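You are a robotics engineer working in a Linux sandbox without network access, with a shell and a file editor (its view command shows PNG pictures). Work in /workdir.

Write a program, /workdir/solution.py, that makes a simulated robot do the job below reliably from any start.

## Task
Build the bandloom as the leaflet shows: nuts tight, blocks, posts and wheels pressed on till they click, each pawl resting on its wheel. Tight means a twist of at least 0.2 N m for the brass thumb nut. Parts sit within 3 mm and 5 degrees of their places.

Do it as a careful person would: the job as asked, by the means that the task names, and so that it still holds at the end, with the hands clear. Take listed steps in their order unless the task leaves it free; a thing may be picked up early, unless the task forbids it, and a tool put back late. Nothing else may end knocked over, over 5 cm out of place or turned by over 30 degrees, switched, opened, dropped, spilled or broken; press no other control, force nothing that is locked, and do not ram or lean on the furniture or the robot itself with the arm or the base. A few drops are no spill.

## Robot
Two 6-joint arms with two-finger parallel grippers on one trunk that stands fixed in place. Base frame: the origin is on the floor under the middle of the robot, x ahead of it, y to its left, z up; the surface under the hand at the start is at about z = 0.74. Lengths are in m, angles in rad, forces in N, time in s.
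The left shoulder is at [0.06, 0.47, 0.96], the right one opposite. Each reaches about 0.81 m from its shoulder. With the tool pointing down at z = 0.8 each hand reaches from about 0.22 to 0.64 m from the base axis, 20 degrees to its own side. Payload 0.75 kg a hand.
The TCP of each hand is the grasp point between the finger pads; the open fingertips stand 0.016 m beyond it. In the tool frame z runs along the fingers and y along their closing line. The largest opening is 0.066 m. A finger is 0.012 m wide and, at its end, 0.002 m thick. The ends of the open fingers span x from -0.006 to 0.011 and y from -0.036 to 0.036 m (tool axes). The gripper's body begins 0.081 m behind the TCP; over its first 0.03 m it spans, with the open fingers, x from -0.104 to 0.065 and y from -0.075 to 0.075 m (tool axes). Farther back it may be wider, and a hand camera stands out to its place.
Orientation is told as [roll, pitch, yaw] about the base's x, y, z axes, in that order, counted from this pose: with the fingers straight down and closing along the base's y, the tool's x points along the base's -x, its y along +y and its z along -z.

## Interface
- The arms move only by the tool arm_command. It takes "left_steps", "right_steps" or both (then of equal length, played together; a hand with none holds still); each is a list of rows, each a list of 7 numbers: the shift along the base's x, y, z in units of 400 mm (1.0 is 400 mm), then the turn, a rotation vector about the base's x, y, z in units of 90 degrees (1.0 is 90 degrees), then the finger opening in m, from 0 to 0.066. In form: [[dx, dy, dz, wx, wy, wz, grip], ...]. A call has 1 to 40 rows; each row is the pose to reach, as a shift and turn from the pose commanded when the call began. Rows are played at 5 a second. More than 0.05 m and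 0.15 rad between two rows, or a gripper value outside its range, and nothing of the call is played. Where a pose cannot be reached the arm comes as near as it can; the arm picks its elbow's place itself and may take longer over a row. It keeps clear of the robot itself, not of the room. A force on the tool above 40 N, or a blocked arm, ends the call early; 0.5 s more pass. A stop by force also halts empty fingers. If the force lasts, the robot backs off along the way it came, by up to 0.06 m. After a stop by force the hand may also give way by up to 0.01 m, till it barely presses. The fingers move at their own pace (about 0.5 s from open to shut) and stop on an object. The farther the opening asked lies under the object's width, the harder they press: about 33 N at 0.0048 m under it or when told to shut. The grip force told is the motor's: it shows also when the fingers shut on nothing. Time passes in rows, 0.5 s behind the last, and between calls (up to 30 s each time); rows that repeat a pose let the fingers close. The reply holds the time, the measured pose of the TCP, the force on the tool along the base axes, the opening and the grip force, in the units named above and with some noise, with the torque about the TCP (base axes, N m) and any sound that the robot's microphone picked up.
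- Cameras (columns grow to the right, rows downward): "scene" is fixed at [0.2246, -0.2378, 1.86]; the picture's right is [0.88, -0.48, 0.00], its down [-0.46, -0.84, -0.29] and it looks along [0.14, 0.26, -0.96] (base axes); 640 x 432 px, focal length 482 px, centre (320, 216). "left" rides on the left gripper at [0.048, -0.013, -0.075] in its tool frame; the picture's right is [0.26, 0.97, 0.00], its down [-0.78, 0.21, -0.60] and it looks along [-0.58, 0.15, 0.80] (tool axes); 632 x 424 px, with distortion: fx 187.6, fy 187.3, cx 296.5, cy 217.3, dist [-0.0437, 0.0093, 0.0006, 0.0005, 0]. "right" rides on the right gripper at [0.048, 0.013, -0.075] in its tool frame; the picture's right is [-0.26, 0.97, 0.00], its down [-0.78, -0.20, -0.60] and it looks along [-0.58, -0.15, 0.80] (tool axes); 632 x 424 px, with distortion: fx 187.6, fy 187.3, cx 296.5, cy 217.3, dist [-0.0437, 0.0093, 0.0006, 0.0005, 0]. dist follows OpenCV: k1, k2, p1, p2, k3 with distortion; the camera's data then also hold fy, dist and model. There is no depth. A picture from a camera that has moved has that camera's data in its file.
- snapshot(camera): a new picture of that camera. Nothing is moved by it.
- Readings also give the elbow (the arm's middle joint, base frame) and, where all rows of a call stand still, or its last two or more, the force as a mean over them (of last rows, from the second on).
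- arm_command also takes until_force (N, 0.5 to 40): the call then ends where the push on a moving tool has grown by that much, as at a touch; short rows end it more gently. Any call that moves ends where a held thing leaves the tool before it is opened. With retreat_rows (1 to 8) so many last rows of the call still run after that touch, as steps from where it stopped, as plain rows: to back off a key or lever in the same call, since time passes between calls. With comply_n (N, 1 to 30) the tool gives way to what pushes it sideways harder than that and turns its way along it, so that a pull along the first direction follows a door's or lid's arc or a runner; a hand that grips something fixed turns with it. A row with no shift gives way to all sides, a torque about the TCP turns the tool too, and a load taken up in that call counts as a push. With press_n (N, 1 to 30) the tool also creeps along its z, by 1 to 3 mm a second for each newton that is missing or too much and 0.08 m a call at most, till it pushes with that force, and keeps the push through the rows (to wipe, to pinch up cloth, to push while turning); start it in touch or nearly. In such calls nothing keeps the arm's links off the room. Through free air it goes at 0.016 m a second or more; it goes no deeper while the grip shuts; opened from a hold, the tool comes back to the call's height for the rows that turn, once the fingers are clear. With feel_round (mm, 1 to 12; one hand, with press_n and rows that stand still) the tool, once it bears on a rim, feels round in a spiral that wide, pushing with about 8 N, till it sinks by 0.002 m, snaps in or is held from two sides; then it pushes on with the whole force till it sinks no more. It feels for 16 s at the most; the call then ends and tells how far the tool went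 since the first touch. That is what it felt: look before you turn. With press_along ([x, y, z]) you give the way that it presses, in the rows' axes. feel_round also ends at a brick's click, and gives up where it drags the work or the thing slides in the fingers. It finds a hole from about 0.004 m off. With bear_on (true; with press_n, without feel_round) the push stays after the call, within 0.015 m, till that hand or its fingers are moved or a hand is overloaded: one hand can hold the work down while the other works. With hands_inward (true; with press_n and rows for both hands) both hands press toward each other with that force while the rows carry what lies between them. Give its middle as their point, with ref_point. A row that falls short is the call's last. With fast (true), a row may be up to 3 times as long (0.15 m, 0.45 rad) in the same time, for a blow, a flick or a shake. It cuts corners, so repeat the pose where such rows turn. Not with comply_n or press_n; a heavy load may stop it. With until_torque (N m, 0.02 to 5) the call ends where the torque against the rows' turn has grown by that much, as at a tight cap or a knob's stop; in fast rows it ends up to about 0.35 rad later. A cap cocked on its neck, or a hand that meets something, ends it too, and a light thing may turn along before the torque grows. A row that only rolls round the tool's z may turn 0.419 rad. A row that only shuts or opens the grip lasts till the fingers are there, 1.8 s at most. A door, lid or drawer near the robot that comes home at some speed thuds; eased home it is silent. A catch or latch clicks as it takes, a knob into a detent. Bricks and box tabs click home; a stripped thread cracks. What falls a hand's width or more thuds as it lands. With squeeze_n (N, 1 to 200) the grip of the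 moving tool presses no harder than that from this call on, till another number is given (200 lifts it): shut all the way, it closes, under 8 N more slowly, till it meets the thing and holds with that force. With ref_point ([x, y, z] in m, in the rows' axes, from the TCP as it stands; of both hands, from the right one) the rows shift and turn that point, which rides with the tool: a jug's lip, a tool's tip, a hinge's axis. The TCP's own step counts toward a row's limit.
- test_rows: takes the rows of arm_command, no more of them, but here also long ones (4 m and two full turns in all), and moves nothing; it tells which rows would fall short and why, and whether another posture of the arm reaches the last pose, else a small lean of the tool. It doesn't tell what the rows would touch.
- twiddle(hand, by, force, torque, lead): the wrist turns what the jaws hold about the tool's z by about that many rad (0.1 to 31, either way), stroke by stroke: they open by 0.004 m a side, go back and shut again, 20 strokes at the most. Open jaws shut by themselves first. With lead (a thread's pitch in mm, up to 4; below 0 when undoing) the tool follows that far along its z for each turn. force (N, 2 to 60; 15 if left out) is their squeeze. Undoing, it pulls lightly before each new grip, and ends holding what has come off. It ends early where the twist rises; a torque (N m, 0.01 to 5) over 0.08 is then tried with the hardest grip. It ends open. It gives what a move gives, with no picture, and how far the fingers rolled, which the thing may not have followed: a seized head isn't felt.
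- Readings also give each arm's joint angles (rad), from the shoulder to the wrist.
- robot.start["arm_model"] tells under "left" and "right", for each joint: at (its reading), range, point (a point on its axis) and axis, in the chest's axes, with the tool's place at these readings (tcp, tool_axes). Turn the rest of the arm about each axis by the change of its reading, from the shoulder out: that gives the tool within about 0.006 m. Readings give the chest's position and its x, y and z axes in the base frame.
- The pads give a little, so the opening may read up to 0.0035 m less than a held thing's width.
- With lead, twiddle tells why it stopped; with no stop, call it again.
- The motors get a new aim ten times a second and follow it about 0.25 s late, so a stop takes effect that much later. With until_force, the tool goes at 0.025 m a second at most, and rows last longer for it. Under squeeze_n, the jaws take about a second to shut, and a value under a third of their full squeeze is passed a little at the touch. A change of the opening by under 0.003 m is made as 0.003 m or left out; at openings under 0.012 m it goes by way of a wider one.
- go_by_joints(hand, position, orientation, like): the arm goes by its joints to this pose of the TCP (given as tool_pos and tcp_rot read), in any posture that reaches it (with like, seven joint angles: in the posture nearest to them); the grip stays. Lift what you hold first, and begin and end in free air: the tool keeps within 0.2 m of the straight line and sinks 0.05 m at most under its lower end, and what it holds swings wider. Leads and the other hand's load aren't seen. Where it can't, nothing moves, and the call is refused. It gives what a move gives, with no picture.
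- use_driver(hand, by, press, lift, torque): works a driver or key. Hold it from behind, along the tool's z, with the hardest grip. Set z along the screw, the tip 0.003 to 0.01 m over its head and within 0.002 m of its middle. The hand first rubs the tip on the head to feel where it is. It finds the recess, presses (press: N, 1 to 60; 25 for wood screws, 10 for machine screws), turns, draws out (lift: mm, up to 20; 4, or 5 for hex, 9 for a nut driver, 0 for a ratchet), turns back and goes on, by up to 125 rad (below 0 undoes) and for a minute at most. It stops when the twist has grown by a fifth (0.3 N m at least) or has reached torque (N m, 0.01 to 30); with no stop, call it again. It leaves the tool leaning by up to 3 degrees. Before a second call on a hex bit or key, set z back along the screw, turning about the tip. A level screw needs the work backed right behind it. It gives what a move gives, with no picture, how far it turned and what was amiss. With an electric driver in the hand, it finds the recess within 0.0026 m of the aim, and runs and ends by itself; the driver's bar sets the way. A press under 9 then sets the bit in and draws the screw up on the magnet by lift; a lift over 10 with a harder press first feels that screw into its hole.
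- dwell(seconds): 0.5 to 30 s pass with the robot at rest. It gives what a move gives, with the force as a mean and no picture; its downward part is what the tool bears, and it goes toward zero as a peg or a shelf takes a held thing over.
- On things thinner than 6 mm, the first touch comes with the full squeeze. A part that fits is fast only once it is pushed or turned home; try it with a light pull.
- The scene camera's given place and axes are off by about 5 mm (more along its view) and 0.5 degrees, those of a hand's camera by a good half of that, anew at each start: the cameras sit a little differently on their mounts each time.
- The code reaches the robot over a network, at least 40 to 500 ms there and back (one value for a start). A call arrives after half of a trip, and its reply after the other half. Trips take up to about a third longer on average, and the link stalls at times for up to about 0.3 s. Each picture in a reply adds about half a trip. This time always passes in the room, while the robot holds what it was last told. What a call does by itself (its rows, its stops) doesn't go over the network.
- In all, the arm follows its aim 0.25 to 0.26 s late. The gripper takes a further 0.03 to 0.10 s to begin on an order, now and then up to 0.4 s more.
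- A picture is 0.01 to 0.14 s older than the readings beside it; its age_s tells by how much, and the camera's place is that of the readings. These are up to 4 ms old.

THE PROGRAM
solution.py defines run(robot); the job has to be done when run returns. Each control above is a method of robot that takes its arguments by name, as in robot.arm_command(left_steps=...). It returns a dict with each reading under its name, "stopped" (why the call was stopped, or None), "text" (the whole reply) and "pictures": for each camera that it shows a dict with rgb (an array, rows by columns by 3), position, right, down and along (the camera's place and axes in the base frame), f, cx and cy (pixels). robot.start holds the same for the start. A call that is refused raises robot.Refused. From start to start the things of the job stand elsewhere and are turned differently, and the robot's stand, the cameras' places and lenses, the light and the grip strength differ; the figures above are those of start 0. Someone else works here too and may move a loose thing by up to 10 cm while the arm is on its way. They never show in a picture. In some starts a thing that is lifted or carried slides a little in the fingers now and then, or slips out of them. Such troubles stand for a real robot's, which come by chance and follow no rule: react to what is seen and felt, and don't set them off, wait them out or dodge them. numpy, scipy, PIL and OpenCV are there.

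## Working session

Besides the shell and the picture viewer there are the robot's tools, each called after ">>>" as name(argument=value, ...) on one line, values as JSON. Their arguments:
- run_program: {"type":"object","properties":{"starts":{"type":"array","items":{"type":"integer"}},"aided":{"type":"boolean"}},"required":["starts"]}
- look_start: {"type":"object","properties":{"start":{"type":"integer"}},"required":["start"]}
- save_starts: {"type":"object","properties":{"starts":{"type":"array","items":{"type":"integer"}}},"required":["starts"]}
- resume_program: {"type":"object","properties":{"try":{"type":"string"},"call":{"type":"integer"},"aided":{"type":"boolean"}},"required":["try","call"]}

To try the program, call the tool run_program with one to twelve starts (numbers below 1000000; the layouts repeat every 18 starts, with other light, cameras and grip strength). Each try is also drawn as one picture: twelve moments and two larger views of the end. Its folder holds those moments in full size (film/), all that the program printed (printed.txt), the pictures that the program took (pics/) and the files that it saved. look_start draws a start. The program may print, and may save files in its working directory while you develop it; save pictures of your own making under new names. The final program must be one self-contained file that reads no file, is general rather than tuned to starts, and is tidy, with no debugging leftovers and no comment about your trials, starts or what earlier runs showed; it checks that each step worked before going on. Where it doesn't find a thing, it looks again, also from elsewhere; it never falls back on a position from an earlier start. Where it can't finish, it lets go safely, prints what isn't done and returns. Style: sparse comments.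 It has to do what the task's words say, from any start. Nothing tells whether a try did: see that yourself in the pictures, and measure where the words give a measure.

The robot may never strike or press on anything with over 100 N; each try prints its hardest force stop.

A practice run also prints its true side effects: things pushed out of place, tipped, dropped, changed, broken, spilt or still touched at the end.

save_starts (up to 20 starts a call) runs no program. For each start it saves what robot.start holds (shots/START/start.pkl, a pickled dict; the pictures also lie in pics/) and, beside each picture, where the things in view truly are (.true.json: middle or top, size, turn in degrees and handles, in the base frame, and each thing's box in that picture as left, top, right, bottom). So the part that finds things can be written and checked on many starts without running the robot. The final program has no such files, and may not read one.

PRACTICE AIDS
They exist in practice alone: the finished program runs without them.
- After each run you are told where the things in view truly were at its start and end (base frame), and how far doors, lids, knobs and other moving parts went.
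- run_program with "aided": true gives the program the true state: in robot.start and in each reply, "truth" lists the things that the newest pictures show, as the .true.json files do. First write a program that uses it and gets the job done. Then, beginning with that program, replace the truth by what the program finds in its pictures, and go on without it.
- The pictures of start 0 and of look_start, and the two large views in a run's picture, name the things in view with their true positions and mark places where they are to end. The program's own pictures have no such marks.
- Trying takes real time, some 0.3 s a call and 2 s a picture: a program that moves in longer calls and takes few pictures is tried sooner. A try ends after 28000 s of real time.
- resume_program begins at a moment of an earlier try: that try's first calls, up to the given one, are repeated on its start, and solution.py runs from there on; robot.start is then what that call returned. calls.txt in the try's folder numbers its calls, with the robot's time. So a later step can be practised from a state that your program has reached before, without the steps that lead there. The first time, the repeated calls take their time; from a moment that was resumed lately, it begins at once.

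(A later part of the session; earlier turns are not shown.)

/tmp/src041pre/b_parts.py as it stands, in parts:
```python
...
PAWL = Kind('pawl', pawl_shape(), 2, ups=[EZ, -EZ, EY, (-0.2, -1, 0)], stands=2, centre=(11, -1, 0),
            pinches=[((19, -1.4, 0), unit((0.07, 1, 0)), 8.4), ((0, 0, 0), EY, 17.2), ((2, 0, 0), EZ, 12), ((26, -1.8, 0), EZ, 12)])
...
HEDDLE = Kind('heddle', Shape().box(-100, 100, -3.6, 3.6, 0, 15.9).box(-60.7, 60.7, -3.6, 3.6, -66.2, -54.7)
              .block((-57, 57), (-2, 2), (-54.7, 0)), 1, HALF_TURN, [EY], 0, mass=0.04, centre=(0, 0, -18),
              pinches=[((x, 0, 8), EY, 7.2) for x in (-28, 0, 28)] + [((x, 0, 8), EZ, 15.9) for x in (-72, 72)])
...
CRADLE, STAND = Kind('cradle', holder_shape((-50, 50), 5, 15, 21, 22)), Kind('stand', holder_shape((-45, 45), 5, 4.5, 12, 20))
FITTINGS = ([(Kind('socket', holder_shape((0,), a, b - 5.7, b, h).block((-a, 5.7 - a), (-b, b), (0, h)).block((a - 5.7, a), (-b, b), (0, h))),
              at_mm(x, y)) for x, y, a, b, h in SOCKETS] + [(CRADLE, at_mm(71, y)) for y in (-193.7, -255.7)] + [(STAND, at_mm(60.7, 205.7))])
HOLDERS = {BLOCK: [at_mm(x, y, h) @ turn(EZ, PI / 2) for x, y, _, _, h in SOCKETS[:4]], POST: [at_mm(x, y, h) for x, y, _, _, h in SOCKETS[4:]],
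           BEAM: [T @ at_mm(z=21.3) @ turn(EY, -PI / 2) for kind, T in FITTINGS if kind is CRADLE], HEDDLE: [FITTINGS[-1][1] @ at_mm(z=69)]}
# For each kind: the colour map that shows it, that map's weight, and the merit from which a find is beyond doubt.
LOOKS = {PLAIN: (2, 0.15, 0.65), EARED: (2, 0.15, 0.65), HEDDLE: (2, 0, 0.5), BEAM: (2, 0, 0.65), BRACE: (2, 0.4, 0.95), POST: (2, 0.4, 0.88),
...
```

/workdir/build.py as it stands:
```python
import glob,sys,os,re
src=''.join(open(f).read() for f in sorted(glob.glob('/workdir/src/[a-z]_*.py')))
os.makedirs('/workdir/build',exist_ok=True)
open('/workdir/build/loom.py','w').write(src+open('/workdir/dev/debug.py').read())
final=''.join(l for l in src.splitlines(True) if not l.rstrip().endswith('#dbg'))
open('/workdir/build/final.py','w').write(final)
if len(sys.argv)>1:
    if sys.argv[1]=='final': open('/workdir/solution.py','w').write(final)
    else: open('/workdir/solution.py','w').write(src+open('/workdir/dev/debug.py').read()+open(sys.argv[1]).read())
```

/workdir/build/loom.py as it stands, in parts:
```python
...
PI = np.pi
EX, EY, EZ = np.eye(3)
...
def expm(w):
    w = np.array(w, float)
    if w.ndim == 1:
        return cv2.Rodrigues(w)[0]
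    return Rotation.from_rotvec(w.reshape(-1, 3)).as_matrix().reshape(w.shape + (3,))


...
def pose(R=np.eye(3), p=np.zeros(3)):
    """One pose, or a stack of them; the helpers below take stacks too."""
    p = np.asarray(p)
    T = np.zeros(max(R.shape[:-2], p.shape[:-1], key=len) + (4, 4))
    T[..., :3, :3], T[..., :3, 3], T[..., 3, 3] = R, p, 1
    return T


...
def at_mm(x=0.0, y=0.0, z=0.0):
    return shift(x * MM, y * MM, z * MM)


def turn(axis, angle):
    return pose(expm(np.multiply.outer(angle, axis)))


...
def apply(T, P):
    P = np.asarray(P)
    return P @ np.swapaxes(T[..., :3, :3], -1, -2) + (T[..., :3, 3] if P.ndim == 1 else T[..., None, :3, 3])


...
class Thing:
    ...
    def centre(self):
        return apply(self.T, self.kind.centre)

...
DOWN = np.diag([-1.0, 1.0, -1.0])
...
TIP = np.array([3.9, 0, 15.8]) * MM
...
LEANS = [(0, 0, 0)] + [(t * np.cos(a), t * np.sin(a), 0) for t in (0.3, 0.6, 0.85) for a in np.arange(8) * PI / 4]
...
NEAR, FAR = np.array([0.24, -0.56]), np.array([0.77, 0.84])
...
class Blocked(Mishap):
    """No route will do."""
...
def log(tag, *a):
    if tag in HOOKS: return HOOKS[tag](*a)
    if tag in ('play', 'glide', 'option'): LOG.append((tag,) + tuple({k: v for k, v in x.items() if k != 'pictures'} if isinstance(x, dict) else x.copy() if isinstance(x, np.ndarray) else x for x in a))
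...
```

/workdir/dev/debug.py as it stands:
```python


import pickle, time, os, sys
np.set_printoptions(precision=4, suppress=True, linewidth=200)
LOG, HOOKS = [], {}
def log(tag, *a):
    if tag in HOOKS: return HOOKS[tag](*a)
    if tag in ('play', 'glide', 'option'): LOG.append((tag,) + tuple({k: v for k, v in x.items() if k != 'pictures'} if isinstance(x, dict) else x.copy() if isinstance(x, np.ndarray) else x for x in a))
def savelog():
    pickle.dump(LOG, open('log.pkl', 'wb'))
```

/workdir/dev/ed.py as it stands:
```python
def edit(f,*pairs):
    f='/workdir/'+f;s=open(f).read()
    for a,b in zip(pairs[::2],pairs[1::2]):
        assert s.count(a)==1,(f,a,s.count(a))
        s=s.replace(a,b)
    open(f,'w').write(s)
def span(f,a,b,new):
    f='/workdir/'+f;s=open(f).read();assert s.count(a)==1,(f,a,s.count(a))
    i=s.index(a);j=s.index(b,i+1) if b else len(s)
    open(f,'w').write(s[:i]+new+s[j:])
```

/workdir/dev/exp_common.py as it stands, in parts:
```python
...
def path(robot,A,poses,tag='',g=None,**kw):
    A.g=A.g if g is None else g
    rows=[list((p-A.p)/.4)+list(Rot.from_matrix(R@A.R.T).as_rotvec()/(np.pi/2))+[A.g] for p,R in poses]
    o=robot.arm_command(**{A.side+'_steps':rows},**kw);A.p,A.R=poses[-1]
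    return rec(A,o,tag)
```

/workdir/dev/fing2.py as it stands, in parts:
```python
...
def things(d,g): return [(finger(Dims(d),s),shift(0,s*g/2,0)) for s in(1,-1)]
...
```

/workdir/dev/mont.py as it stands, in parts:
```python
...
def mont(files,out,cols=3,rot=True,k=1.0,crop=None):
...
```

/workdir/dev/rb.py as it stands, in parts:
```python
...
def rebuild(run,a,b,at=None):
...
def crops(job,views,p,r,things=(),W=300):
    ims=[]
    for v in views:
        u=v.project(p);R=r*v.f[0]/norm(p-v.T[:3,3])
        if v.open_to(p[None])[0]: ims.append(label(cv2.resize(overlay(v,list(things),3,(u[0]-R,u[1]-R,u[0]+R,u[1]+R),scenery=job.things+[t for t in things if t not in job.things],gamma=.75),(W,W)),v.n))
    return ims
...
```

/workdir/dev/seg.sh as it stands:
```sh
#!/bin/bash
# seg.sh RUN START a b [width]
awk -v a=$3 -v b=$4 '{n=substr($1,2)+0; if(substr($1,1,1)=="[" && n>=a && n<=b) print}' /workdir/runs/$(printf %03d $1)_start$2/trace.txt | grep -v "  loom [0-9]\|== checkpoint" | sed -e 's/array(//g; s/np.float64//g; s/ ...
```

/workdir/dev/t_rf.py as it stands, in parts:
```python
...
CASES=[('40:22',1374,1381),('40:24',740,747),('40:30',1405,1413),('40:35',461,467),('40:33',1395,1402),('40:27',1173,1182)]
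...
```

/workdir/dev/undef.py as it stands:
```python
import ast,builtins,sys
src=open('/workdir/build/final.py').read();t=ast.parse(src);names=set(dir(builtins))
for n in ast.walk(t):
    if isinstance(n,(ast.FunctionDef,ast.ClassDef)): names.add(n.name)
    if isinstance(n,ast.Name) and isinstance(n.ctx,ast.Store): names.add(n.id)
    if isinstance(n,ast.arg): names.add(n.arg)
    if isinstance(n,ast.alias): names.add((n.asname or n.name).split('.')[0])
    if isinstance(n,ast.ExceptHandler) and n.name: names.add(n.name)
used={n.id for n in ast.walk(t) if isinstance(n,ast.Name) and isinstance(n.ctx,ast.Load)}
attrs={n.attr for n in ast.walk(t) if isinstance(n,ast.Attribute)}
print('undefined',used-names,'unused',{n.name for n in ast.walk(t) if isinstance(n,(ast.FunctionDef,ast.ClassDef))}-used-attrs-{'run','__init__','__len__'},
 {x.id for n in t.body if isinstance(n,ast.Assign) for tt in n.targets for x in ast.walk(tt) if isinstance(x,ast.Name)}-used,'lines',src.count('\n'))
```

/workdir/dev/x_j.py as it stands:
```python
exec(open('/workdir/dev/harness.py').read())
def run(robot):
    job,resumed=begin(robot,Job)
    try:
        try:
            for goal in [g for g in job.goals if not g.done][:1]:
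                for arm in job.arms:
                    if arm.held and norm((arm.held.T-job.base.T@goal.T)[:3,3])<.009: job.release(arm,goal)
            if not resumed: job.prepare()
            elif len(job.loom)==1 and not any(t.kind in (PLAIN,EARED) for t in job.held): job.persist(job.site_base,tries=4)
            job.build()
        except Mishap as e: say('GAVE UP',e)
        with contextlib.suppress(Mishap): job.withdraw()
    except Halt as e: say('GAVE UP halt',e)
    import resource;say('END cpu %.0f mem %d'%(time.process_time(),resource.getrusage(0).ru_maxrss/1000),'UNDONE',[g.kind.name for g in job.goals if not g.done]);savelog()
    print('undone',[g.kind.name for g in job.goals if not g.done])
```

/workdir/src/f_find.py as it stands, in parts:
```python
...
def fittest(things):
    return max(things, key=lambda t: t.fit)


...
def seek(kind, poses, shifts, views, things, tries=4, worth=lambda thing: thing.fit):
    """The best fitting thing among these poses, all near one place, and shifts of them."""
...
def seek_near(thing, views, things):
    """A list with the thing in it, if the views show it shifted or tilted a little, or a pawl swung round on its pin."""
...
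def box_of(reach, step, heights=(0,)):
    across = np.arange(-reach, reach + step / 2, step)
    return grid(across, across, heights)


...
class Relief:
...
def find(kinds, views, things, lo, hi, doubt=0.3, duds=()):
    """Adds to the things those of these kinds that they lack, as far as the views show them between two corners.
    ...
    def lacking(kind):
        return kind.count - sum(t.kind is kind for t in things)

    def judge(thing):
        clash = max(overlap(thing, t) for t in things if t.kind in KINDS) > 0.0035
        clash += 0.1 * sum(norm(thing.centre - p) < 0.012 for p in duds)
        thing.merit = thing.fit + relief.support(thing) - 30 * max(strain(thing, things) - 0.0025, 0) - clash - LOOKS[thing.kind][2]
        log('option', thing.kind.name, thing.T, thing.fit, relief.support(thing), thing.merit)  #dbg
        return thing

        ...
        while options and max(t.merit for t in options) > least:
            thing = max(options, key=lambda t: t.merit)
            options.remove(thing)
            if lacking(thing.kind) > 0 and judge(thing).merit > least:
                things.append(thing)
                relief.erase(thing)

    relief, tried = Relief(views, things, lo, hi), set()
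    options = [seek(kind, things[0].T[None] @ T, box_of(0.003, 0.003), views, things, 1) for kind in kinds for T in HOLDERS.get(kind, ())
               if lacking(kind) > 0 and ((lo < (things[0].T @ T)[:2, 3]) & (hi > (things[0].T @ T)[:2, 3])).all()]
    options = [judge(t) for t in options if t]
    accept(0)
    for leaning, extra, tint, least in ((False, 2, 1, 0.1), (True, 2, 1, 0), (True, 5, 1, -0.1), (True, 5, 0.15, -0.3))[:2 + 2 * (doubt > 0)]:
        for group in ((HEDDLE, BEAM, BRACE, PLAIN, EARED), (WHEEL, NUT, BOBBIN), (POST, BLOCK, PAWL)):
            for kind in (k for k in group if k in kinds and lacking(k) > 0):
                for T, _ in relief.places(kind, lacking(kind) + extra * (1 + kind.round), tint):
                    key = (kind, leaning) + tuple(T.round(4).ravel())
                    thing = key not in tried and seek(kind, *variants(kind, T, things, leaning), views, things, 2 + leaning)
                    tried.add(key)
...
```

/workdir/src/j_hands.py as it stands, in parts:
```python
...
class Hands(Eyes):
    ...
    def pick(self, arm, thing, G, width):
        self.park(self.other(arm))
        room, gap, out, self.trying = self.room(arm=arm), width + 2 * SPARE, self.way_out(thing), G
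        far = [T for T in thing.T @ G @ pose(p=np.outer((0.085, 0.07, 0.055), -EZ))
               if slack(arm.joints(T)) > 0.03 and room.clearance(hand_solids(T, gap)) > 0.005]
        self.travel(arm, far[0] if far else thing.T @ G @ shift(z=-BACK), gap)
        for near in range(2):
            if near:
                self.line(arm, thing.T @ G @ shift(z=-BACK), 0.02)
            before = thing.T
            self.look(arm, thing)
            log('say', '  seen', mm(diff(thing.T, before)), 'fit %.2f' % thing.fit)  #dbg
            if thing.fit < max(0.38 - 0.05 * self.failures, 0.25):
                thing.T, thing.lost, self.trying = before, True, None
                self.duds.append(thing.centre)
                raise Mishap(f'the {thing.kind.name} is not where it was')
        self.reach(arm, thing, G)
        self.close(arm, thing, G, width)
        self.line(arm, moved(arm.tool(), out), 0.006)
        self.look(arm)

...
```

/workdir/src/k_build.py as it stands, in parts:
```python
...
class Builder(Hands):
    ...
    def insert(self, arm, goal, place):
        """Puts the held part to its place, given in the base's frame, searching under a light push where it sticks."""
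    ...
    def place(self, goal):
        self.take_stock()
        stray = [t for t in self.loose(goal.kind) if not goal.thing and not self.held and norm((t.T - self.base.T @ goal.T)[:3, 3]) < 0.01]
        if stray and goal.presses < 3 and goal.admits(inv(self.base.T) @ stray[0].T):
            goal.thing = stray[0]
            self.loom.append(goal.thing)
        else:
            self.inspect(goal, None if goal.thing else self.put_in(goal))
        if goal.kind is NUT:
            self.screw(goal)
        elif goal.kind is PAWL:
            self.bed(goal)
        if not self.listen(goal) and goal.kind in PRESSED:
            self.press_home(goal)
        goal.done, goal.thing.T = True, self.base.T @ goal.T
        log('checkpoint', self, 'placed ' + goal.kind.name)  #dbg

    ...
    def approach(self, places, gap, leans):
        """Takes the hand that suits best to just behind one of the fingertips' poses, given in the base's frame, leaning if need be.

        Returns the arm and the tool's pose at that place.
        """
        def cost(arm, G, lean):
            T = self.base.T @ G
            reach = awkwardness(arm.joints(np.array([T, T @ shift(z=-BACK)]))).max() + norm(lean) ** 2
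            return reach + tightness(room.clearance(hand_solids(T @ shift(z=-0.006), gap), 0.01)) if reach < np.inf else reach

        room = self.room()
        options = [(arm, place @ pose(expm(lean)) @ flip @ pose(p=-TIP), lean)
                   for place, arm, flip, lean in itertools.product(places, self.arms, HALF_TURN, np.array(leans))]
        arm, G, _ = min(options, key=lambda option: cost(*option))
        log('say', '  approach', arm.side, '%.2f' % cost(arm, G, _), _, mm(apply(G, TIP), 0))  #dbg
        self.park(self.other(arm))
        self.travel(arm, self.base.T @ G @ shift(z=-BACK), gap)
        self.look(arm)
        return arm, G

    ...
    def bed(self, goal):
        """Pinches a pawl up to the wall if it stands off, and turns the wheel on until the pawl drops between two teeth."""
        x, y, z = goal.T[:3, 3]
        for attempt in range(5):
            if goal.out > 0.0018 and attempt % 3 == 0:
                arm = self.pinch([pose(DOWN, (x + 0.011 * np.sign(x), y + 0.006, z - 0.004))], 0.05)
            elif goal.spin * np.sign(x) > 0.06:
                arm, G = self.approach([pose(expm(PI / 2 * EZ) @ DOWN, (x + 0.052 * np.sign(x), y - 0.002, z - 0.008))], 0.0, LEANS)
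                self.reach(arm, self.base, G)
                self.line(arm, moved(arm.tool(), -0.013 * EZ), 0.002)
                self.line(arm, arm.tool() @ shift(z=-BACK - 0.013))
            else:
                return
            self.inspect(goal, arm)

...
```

View /tmp/a.png

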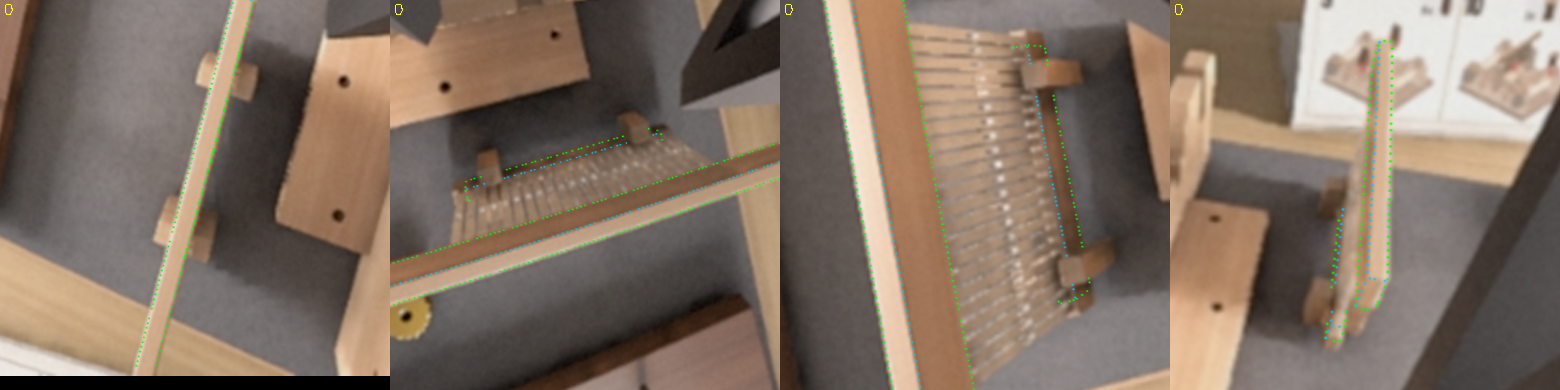

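```bash
cd /workdir; cat > /tmp/e3.py <<'EOF'
import sys;sys.path.insert(0,'dev')
from ed import *
edit('src/j_hands.py',"if thing.fit < max(0.38 - 0.05 * self.failures, 0.25):","if thing.fit < max(0.44 + 0.06 * (thing.shape.radius > 0.06) - 0.05 * self.failures, 0.25):")
edit('src/b_parts.py',"HEDDLE: [FITTINGS[-1][1] @ at_mm(z=69)]}","\n           HEDDLE: [FITTINGS[-1][1] @ turn(EX, np.arange(-2, 3) * 0.06) @ at_mm(z=69)]}","if kind is CRADLE], \n","if kind is CRADLE],\n")
span('src/f_find.py',"    options = [seek(kind, things[0].T[None] @ T,","    options = [judge(t) for t in options if t]",'''    holders = [(kind, (things[0].T @ T).reshape(-1, 4, 4)) for kind in kinds for T in HOLDERS.get(kind, ()) if lacking(kind) > 0]
    options = [seek(kind, T, box_of(0.003 * (1 + 4 * (kind.shape.radius > 0.06)), 0.003), views, things, len(T))
               for kind, T in holders if ((lo < T[0, :2, 3]) & (hi > T[0, :2, 3])).all()]
''')
edit('src/k_build.py',"                arm, G = self.approach([pose(expm(PI / 2 * EZ) @ DOWN, (x + 0.052 * np.sign(x), y - 0.002, z - 0.008))], 0.0, LEANS)",
"                arm, G = self.approach(pose(expm(np.outer((1.1, 1.57, 2), EZ)) @ DOWN, (x + 0.052 * np.sign(x), y - 0.002, z - 0.008)), 0.0, LEANS)",
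'''        elif goal.kind is PAWL:
            self.bed(goal)''','''        elif goal.kind is PAWL:
            with contextlib.suppress(Blocked):
                self.bed(goal)''')
span('dev/t_rf.py',"CASES=","mont(",'''CASES=[('40:22',1374,1381),('40:24',740,747),('40:30',1405,1413),('40:35',461,467),('40:33',1395,1402),('40:27',1173,1182),('40:27',2041,2049),('40:27',2067,2076)]
ims=[]
for run,a,b in CASES[int(sys.argv[1]):]:
    job,views=rebuild(run,a,b);t=[t for t in job.things if t.lost][-1];others=[x for x in job.things if x is not t];t0=time.time()
    print(run,t.kind.name,len(views))
    lo,hi=(np.clip(t.centre[:2]+s*(.02+t.shape.radius/2),NEAR,FAR) for s in (-1,1));more=others[:]
    find([t.kind],views,more,lo-.05,hi+.05,0)
    opts=more[len(others):]+seek_near(t,[v for v in views if v.arm],others);f=fittest(opts) if opts else None
    print('   %.1fs'%(time.time()-t0),[(x.centre.round(4),round(x.fit,2),round(x.merit,2)) for x in opts])
    c=crops(job,[v for v in views if v.arm],(f or t).centre,max(.045,t.shape.radius*1.1),[f] if f else [],260)[:3];ims+=c+[c[0]*0]*(3-len(c))
''')
EOF
python /tmp/e3.py; python build.py dev/x_j.py; cd dev; (python dry.py 9 > /tmp/d1.txt 2>&1 &) ; python t_rf.py 0 | cut -c1-200; cat /tmp/d1.txt; grep approach /tmp/dry9.txt | tail -8
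```

```text
40:22 post 4
[0]   near 0.58 0.58 -3 -1 1 4 17 -59
   5.0s [(array([0.3291, 0.1918, 0.8393]), np.float64(0.58), 1.0)]
40:24 brace 4
[0]   near 0.69 0.69 -28 2 5 23 99 14
   1.9s [(array([0.4044, 0.1636, 0.8084]), np.float64(0.69), 1.0)]
40:30 pawl 4
[0]   near 0.44 0.44 0 1 -4 2182 -1012 11
   1.5s []
40:35 nut 3
[0]   near 0.36 0.36 -17 -9 -3 -23 -150 -127
   1.1s []
40:33 post 4
[0]   near 0.40 0.32 1 -4 -0 346 126 -8
   5.5s [(array([0.3242, 0.2393, 0.7624]), np.float64(0.67), np.float64(0.08))]
40:27 block 4
[0]   near 0.53 0.53 -0 10 5 -143 68 -9
   3.2s [(array([0.3686, 0.2856, 0.8429]), np.float64(0.53), 1.0)]
40:27 heddle 5
[0]   near 0.69 0.69 18 10 1 -144 62 4
   2.2s [(array([0.5706, 0.3502, 0.8015]), np.float64(0.66), np.float64(0.36)), (array([0.571 , 0.3498, 0.8024]), np.float64(0.69), 1.0)]
40:27 heddle 5
[0]   near 0.66 0.66 14 5 -2 -133 -25 -44
   1.5s [(array([0.5704, 0.3498, 0.7982]), np.float64(0.7), np.float64(0.43)), (array([0.5719, 0.3488, 0.8019]), np.float64(0.66), 1.0)]
[0]   approach left 0.02 [0. 0. 0.] -93 -111 75
[0]   approach left 0.16 [-0.  -0.3  0. ] -134 -119 72
[0]   approach left 0.31 [-0.   -0.54 -0.  ] 93 -111 76
[0]   approach left inf [0. 0. 0.] 134 -119 72
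[0]   approach left 0.03 [0. 0. 0.] 9 61 45
[0]   approach left 0.00 [0. 0. 0.] 0 61 119
[0]   approach left 0.03 [0. 0. 0.] -9 -103 45
[0]   approach left 0.04 [0. 0. 0.] 0 -103 119
```

View /tmp/a.png

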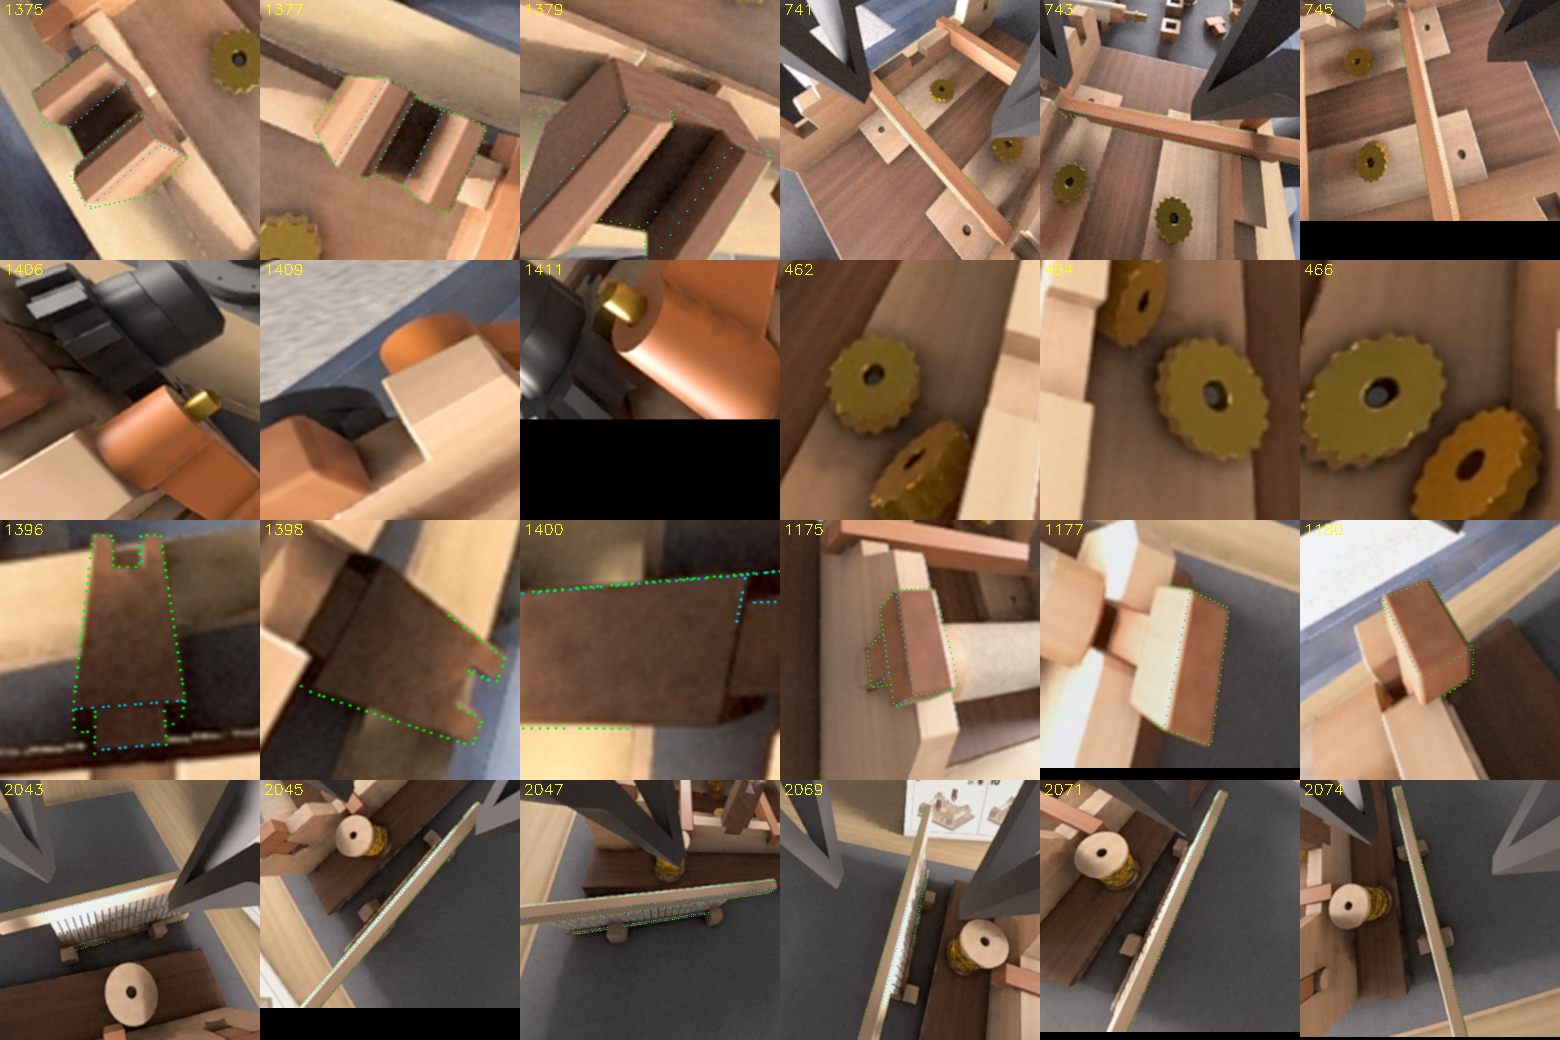

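```bash
cd /workdir; python - <<'EOF'
import sys;sys.path.insert(0,'dev')
from ed import *
edit('src/k_build.py',"        arm, G, _ = min(options, key=lambda option: cost(*option))\n        log('say', '  approach', arm.side, '%.2f' % cost(arm, G, _), _, mm(apply(G, TIP), 0))  #dbg\n",
"        arm, G, lean = min(options, key=lambda option: cost(*option))\n        log('say', '  approach', arm.side, '%.2f' % cost(arm, G, lean), lean, mm(apply(G, TIP), 0))  #dbg\n        if cost(arm, G, lean) == np.inf:\n            raise Blocked('no hand gets to the place')\n")
EOF
cd dev; ./seg.sh 40 29 1090 1400 130 | grep -v "loom fit\|tap" | head -90
```

```text
[1091] seen -0.2 -0.3 -0.4 -47.7 2.8 12.6 fit 0.62
[1095] close right pawl miss -0.1 1.0 -0.1 -4.0 1.5 -0.4 gap 15.8 17.2 29.1
[1097] hold 0.4 0.6 0.2 -19.5 -6.9 51.6 fit 0.62
[1097] plan pawl 3.7 ['R16', 'L12']
[1099] hold 0.5 0.3 -0.5 -7.7 -3.8 -4.0 fit 0.61
[1101] across fit 0.64
[1107] close left pawl miss 0.1 -0.4 2.5 -1.4 -2.3 0.7 gap 10.9 12.0 28.7
[1111] hold 0.0 -0.8 -0.3 20.8 14.3 -4.4 fit 0.67
[1111] plan pawl 1.6 ['L11']
[1114] hold 0.2 0.3 -0.3 -12.4 -1.8 2.8 fit 0.70
[1116] hold -0.0 0.3 0.0 -10.2 -1.2 -19.4 fit 0.67
[1120] hover 0.1 -18.7 0.1 -0.5 0.6 -0.5
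[1125] hold 0.0 -0.2 0.2 6.0 10.7 2.4 fit 0.68
[1125] in 0.7 1.1 0.7 -6.0 -11.3 -5.2
[1126] >> arm_command heard: thud
[1128] sight 1 0.44
[1128] placed -0.9 1.0 1.8 2.6 -140.2 16.3 pawl
[1139] sight 4 0.36
[1139] placed 0.7 -0.4 -1.5 5.9 16.4 -5.3 pawl
[1139] MISHAP the pawl is not in its place
[1140] lost pawl [0.3326 0.2106 0.8412]
[1148] refind pawl 0.02 0.42 []
[1164] refind pawl 0.11 0.41 []
[1199] search [('pawl', [ 0.513 , -0.1077, 0.7582]), (-0.12))]
[1199] plan pawl 4.6 ['R12']
[1201] seen -0.2 0.2 -0.3 16.7 -73.4 -42.9 fit 0.55
[1203] seen 0.5 1.1 0.3 -23.8 -38.4 5.4 fit 0.50
[1206] close right pawl miss 0.2 -0.6 -0.3 1.7 2.6 -3.5 gap 9.8 12.0 28.8
[1207] >> arm_command stopped in row 4 (right hand): the held thing left the tool; the commanded pose is now the measured one 
[1207] MISHAP the pawl slipped out
[1211] lost post [ 0.5804 -0.3073 0.7838]
[1219] refind post 0.02 0.37 []
[1233] refind post 0.11 0.42 []
[1266] search [('post', [ 0.5807, -0.3069, 0.7839]), (0.08))]
[1266] lost pawl [ 0.5096 -0.105 0.7574]
[1274] refind pawl 0.02 0.49 []
[1292] refind pawl 0.11 0.47 []
[1324] search [('pawl', [ 0.5136, -0.0947, 0.7589]), (-0.25))]
[1324] plan pawl 6.1 ['R8', 'L17']
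[1326] seen -2.7 -0.6 -0.0 -24.8 28.6 -11.7 fit 0.56
[1328] seen -0.1 -0.3 -0.3 -10.8 36.5 5.9 fit 0.53
[1332] close right pawl miss -0.5 0.2 0.0 -1.0 -3.1 -5.0 gap 7.4 8.4 28.6
[1334] hold -1.7 1.0 0.5 0.1 14.5 -7.4 fit 0.64
[1334] plan pawl 6.0 ['R7', 'L17', 'R12']
[1336] hold 1.7 0.4 -1.3 6.5 15.8 -13.2 fit 0.61
[1338] across fit 0.71
[1341] close left pawl miss 0.1 0.1 -0.1 -1.1 1.8 3.4 gap 15.8 17.2 28.9
[1345] hold -0.4 -0.4 1.2 -1.6 24.5 -14.4 fit 0.65
[1345] plan pawl 3.7 ['L16', 'R12']
[1347] hold 0.3 -0.1 -0.4 1.0 5.0 -7.2 fit 0.67
[1349] across fit 0.61
[1353] close right pawl miss -0.4 -0.5 0.3 2.9 1.0 1.8 gap 11.0 12.0 28.8
[1357] hold -1.0 0.4 1.4 23.0 -51.3 -5.8 fit 0.56
[1357] plan pawl 1.7 ['R11']
[1359] hold 0.2 -0.3 -0.6 18.9 13.7 5.7 fit 0.70
[1361] hold 0.0 0.0 -0.2 9.8 7.5 7.7 fit 0.70
[1365] hover 0.1 -18.4 0.1 -0.8 -3.8 1.3
[1370] hold 0.0 0.0 -0.1 8.3 6.1 7.2 fit 0.65
[1370] in -0.3 1.8 1.8 -3.9 -4.7 -3.9
[1371] >> arm_command heard: thud
[1373] sight 1 0.49
[1373] placed 0.2 -0.4 -0.6 0.2 75.9 87.2 pawl
[1373] approach left 0.16 [-0. -0.3 0. ] -134 -119 72
[1382] sight 1 0.48
[1382] placed 0.2 1.8 -1.3 -1.3 58.1 20.6 pawl
[1384] plan pawl 8.1 ['R12', 'L12', 'R8']
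[1386] seen -1.3 0.1 -0.0 -3.8 65.3 46.3 fit 0.38
[1386] MISHAP the pawl is not where it was
[1388] lost pawl [ 0.5136 -0.0947 0.7589]
[1396] refind pawl 0.02 0.39 []
```

```bash
cd /workdir; python build.py dev/x_j.py; python dev/undef.py; wc -l src/*.py; ls runs | tail -30
```

```text
undefined set() unused set() set() lines 2612
   276 src/a_geom.py
   197 src/b_parts.py
   246 src/c_see.py
   230 src/d_arm.py
   118 src/e_calibrate.py
   314 src/f_find.py
   112 src/g_room.py
   216 src/h_plan.py
   324 src/i_eyes.py
   198 src/j_hands.py
   351 src/k_build.py
    71 src/l_run.py
  2653 total
027_start0
028_start0
029_start0
030_start0
031_start0
032_start0
033_start0
034_start0
035_start0
036_start0
037_start0
038_start0
039_start0
039_start1
039_start2
039_start3
039_start4
039_start5
040_start19
040_start20
040_start22
040_start23
040_start24
040_start26
040_start27
040_start29
040_start30
040_start33
040_start34
040_start35
```

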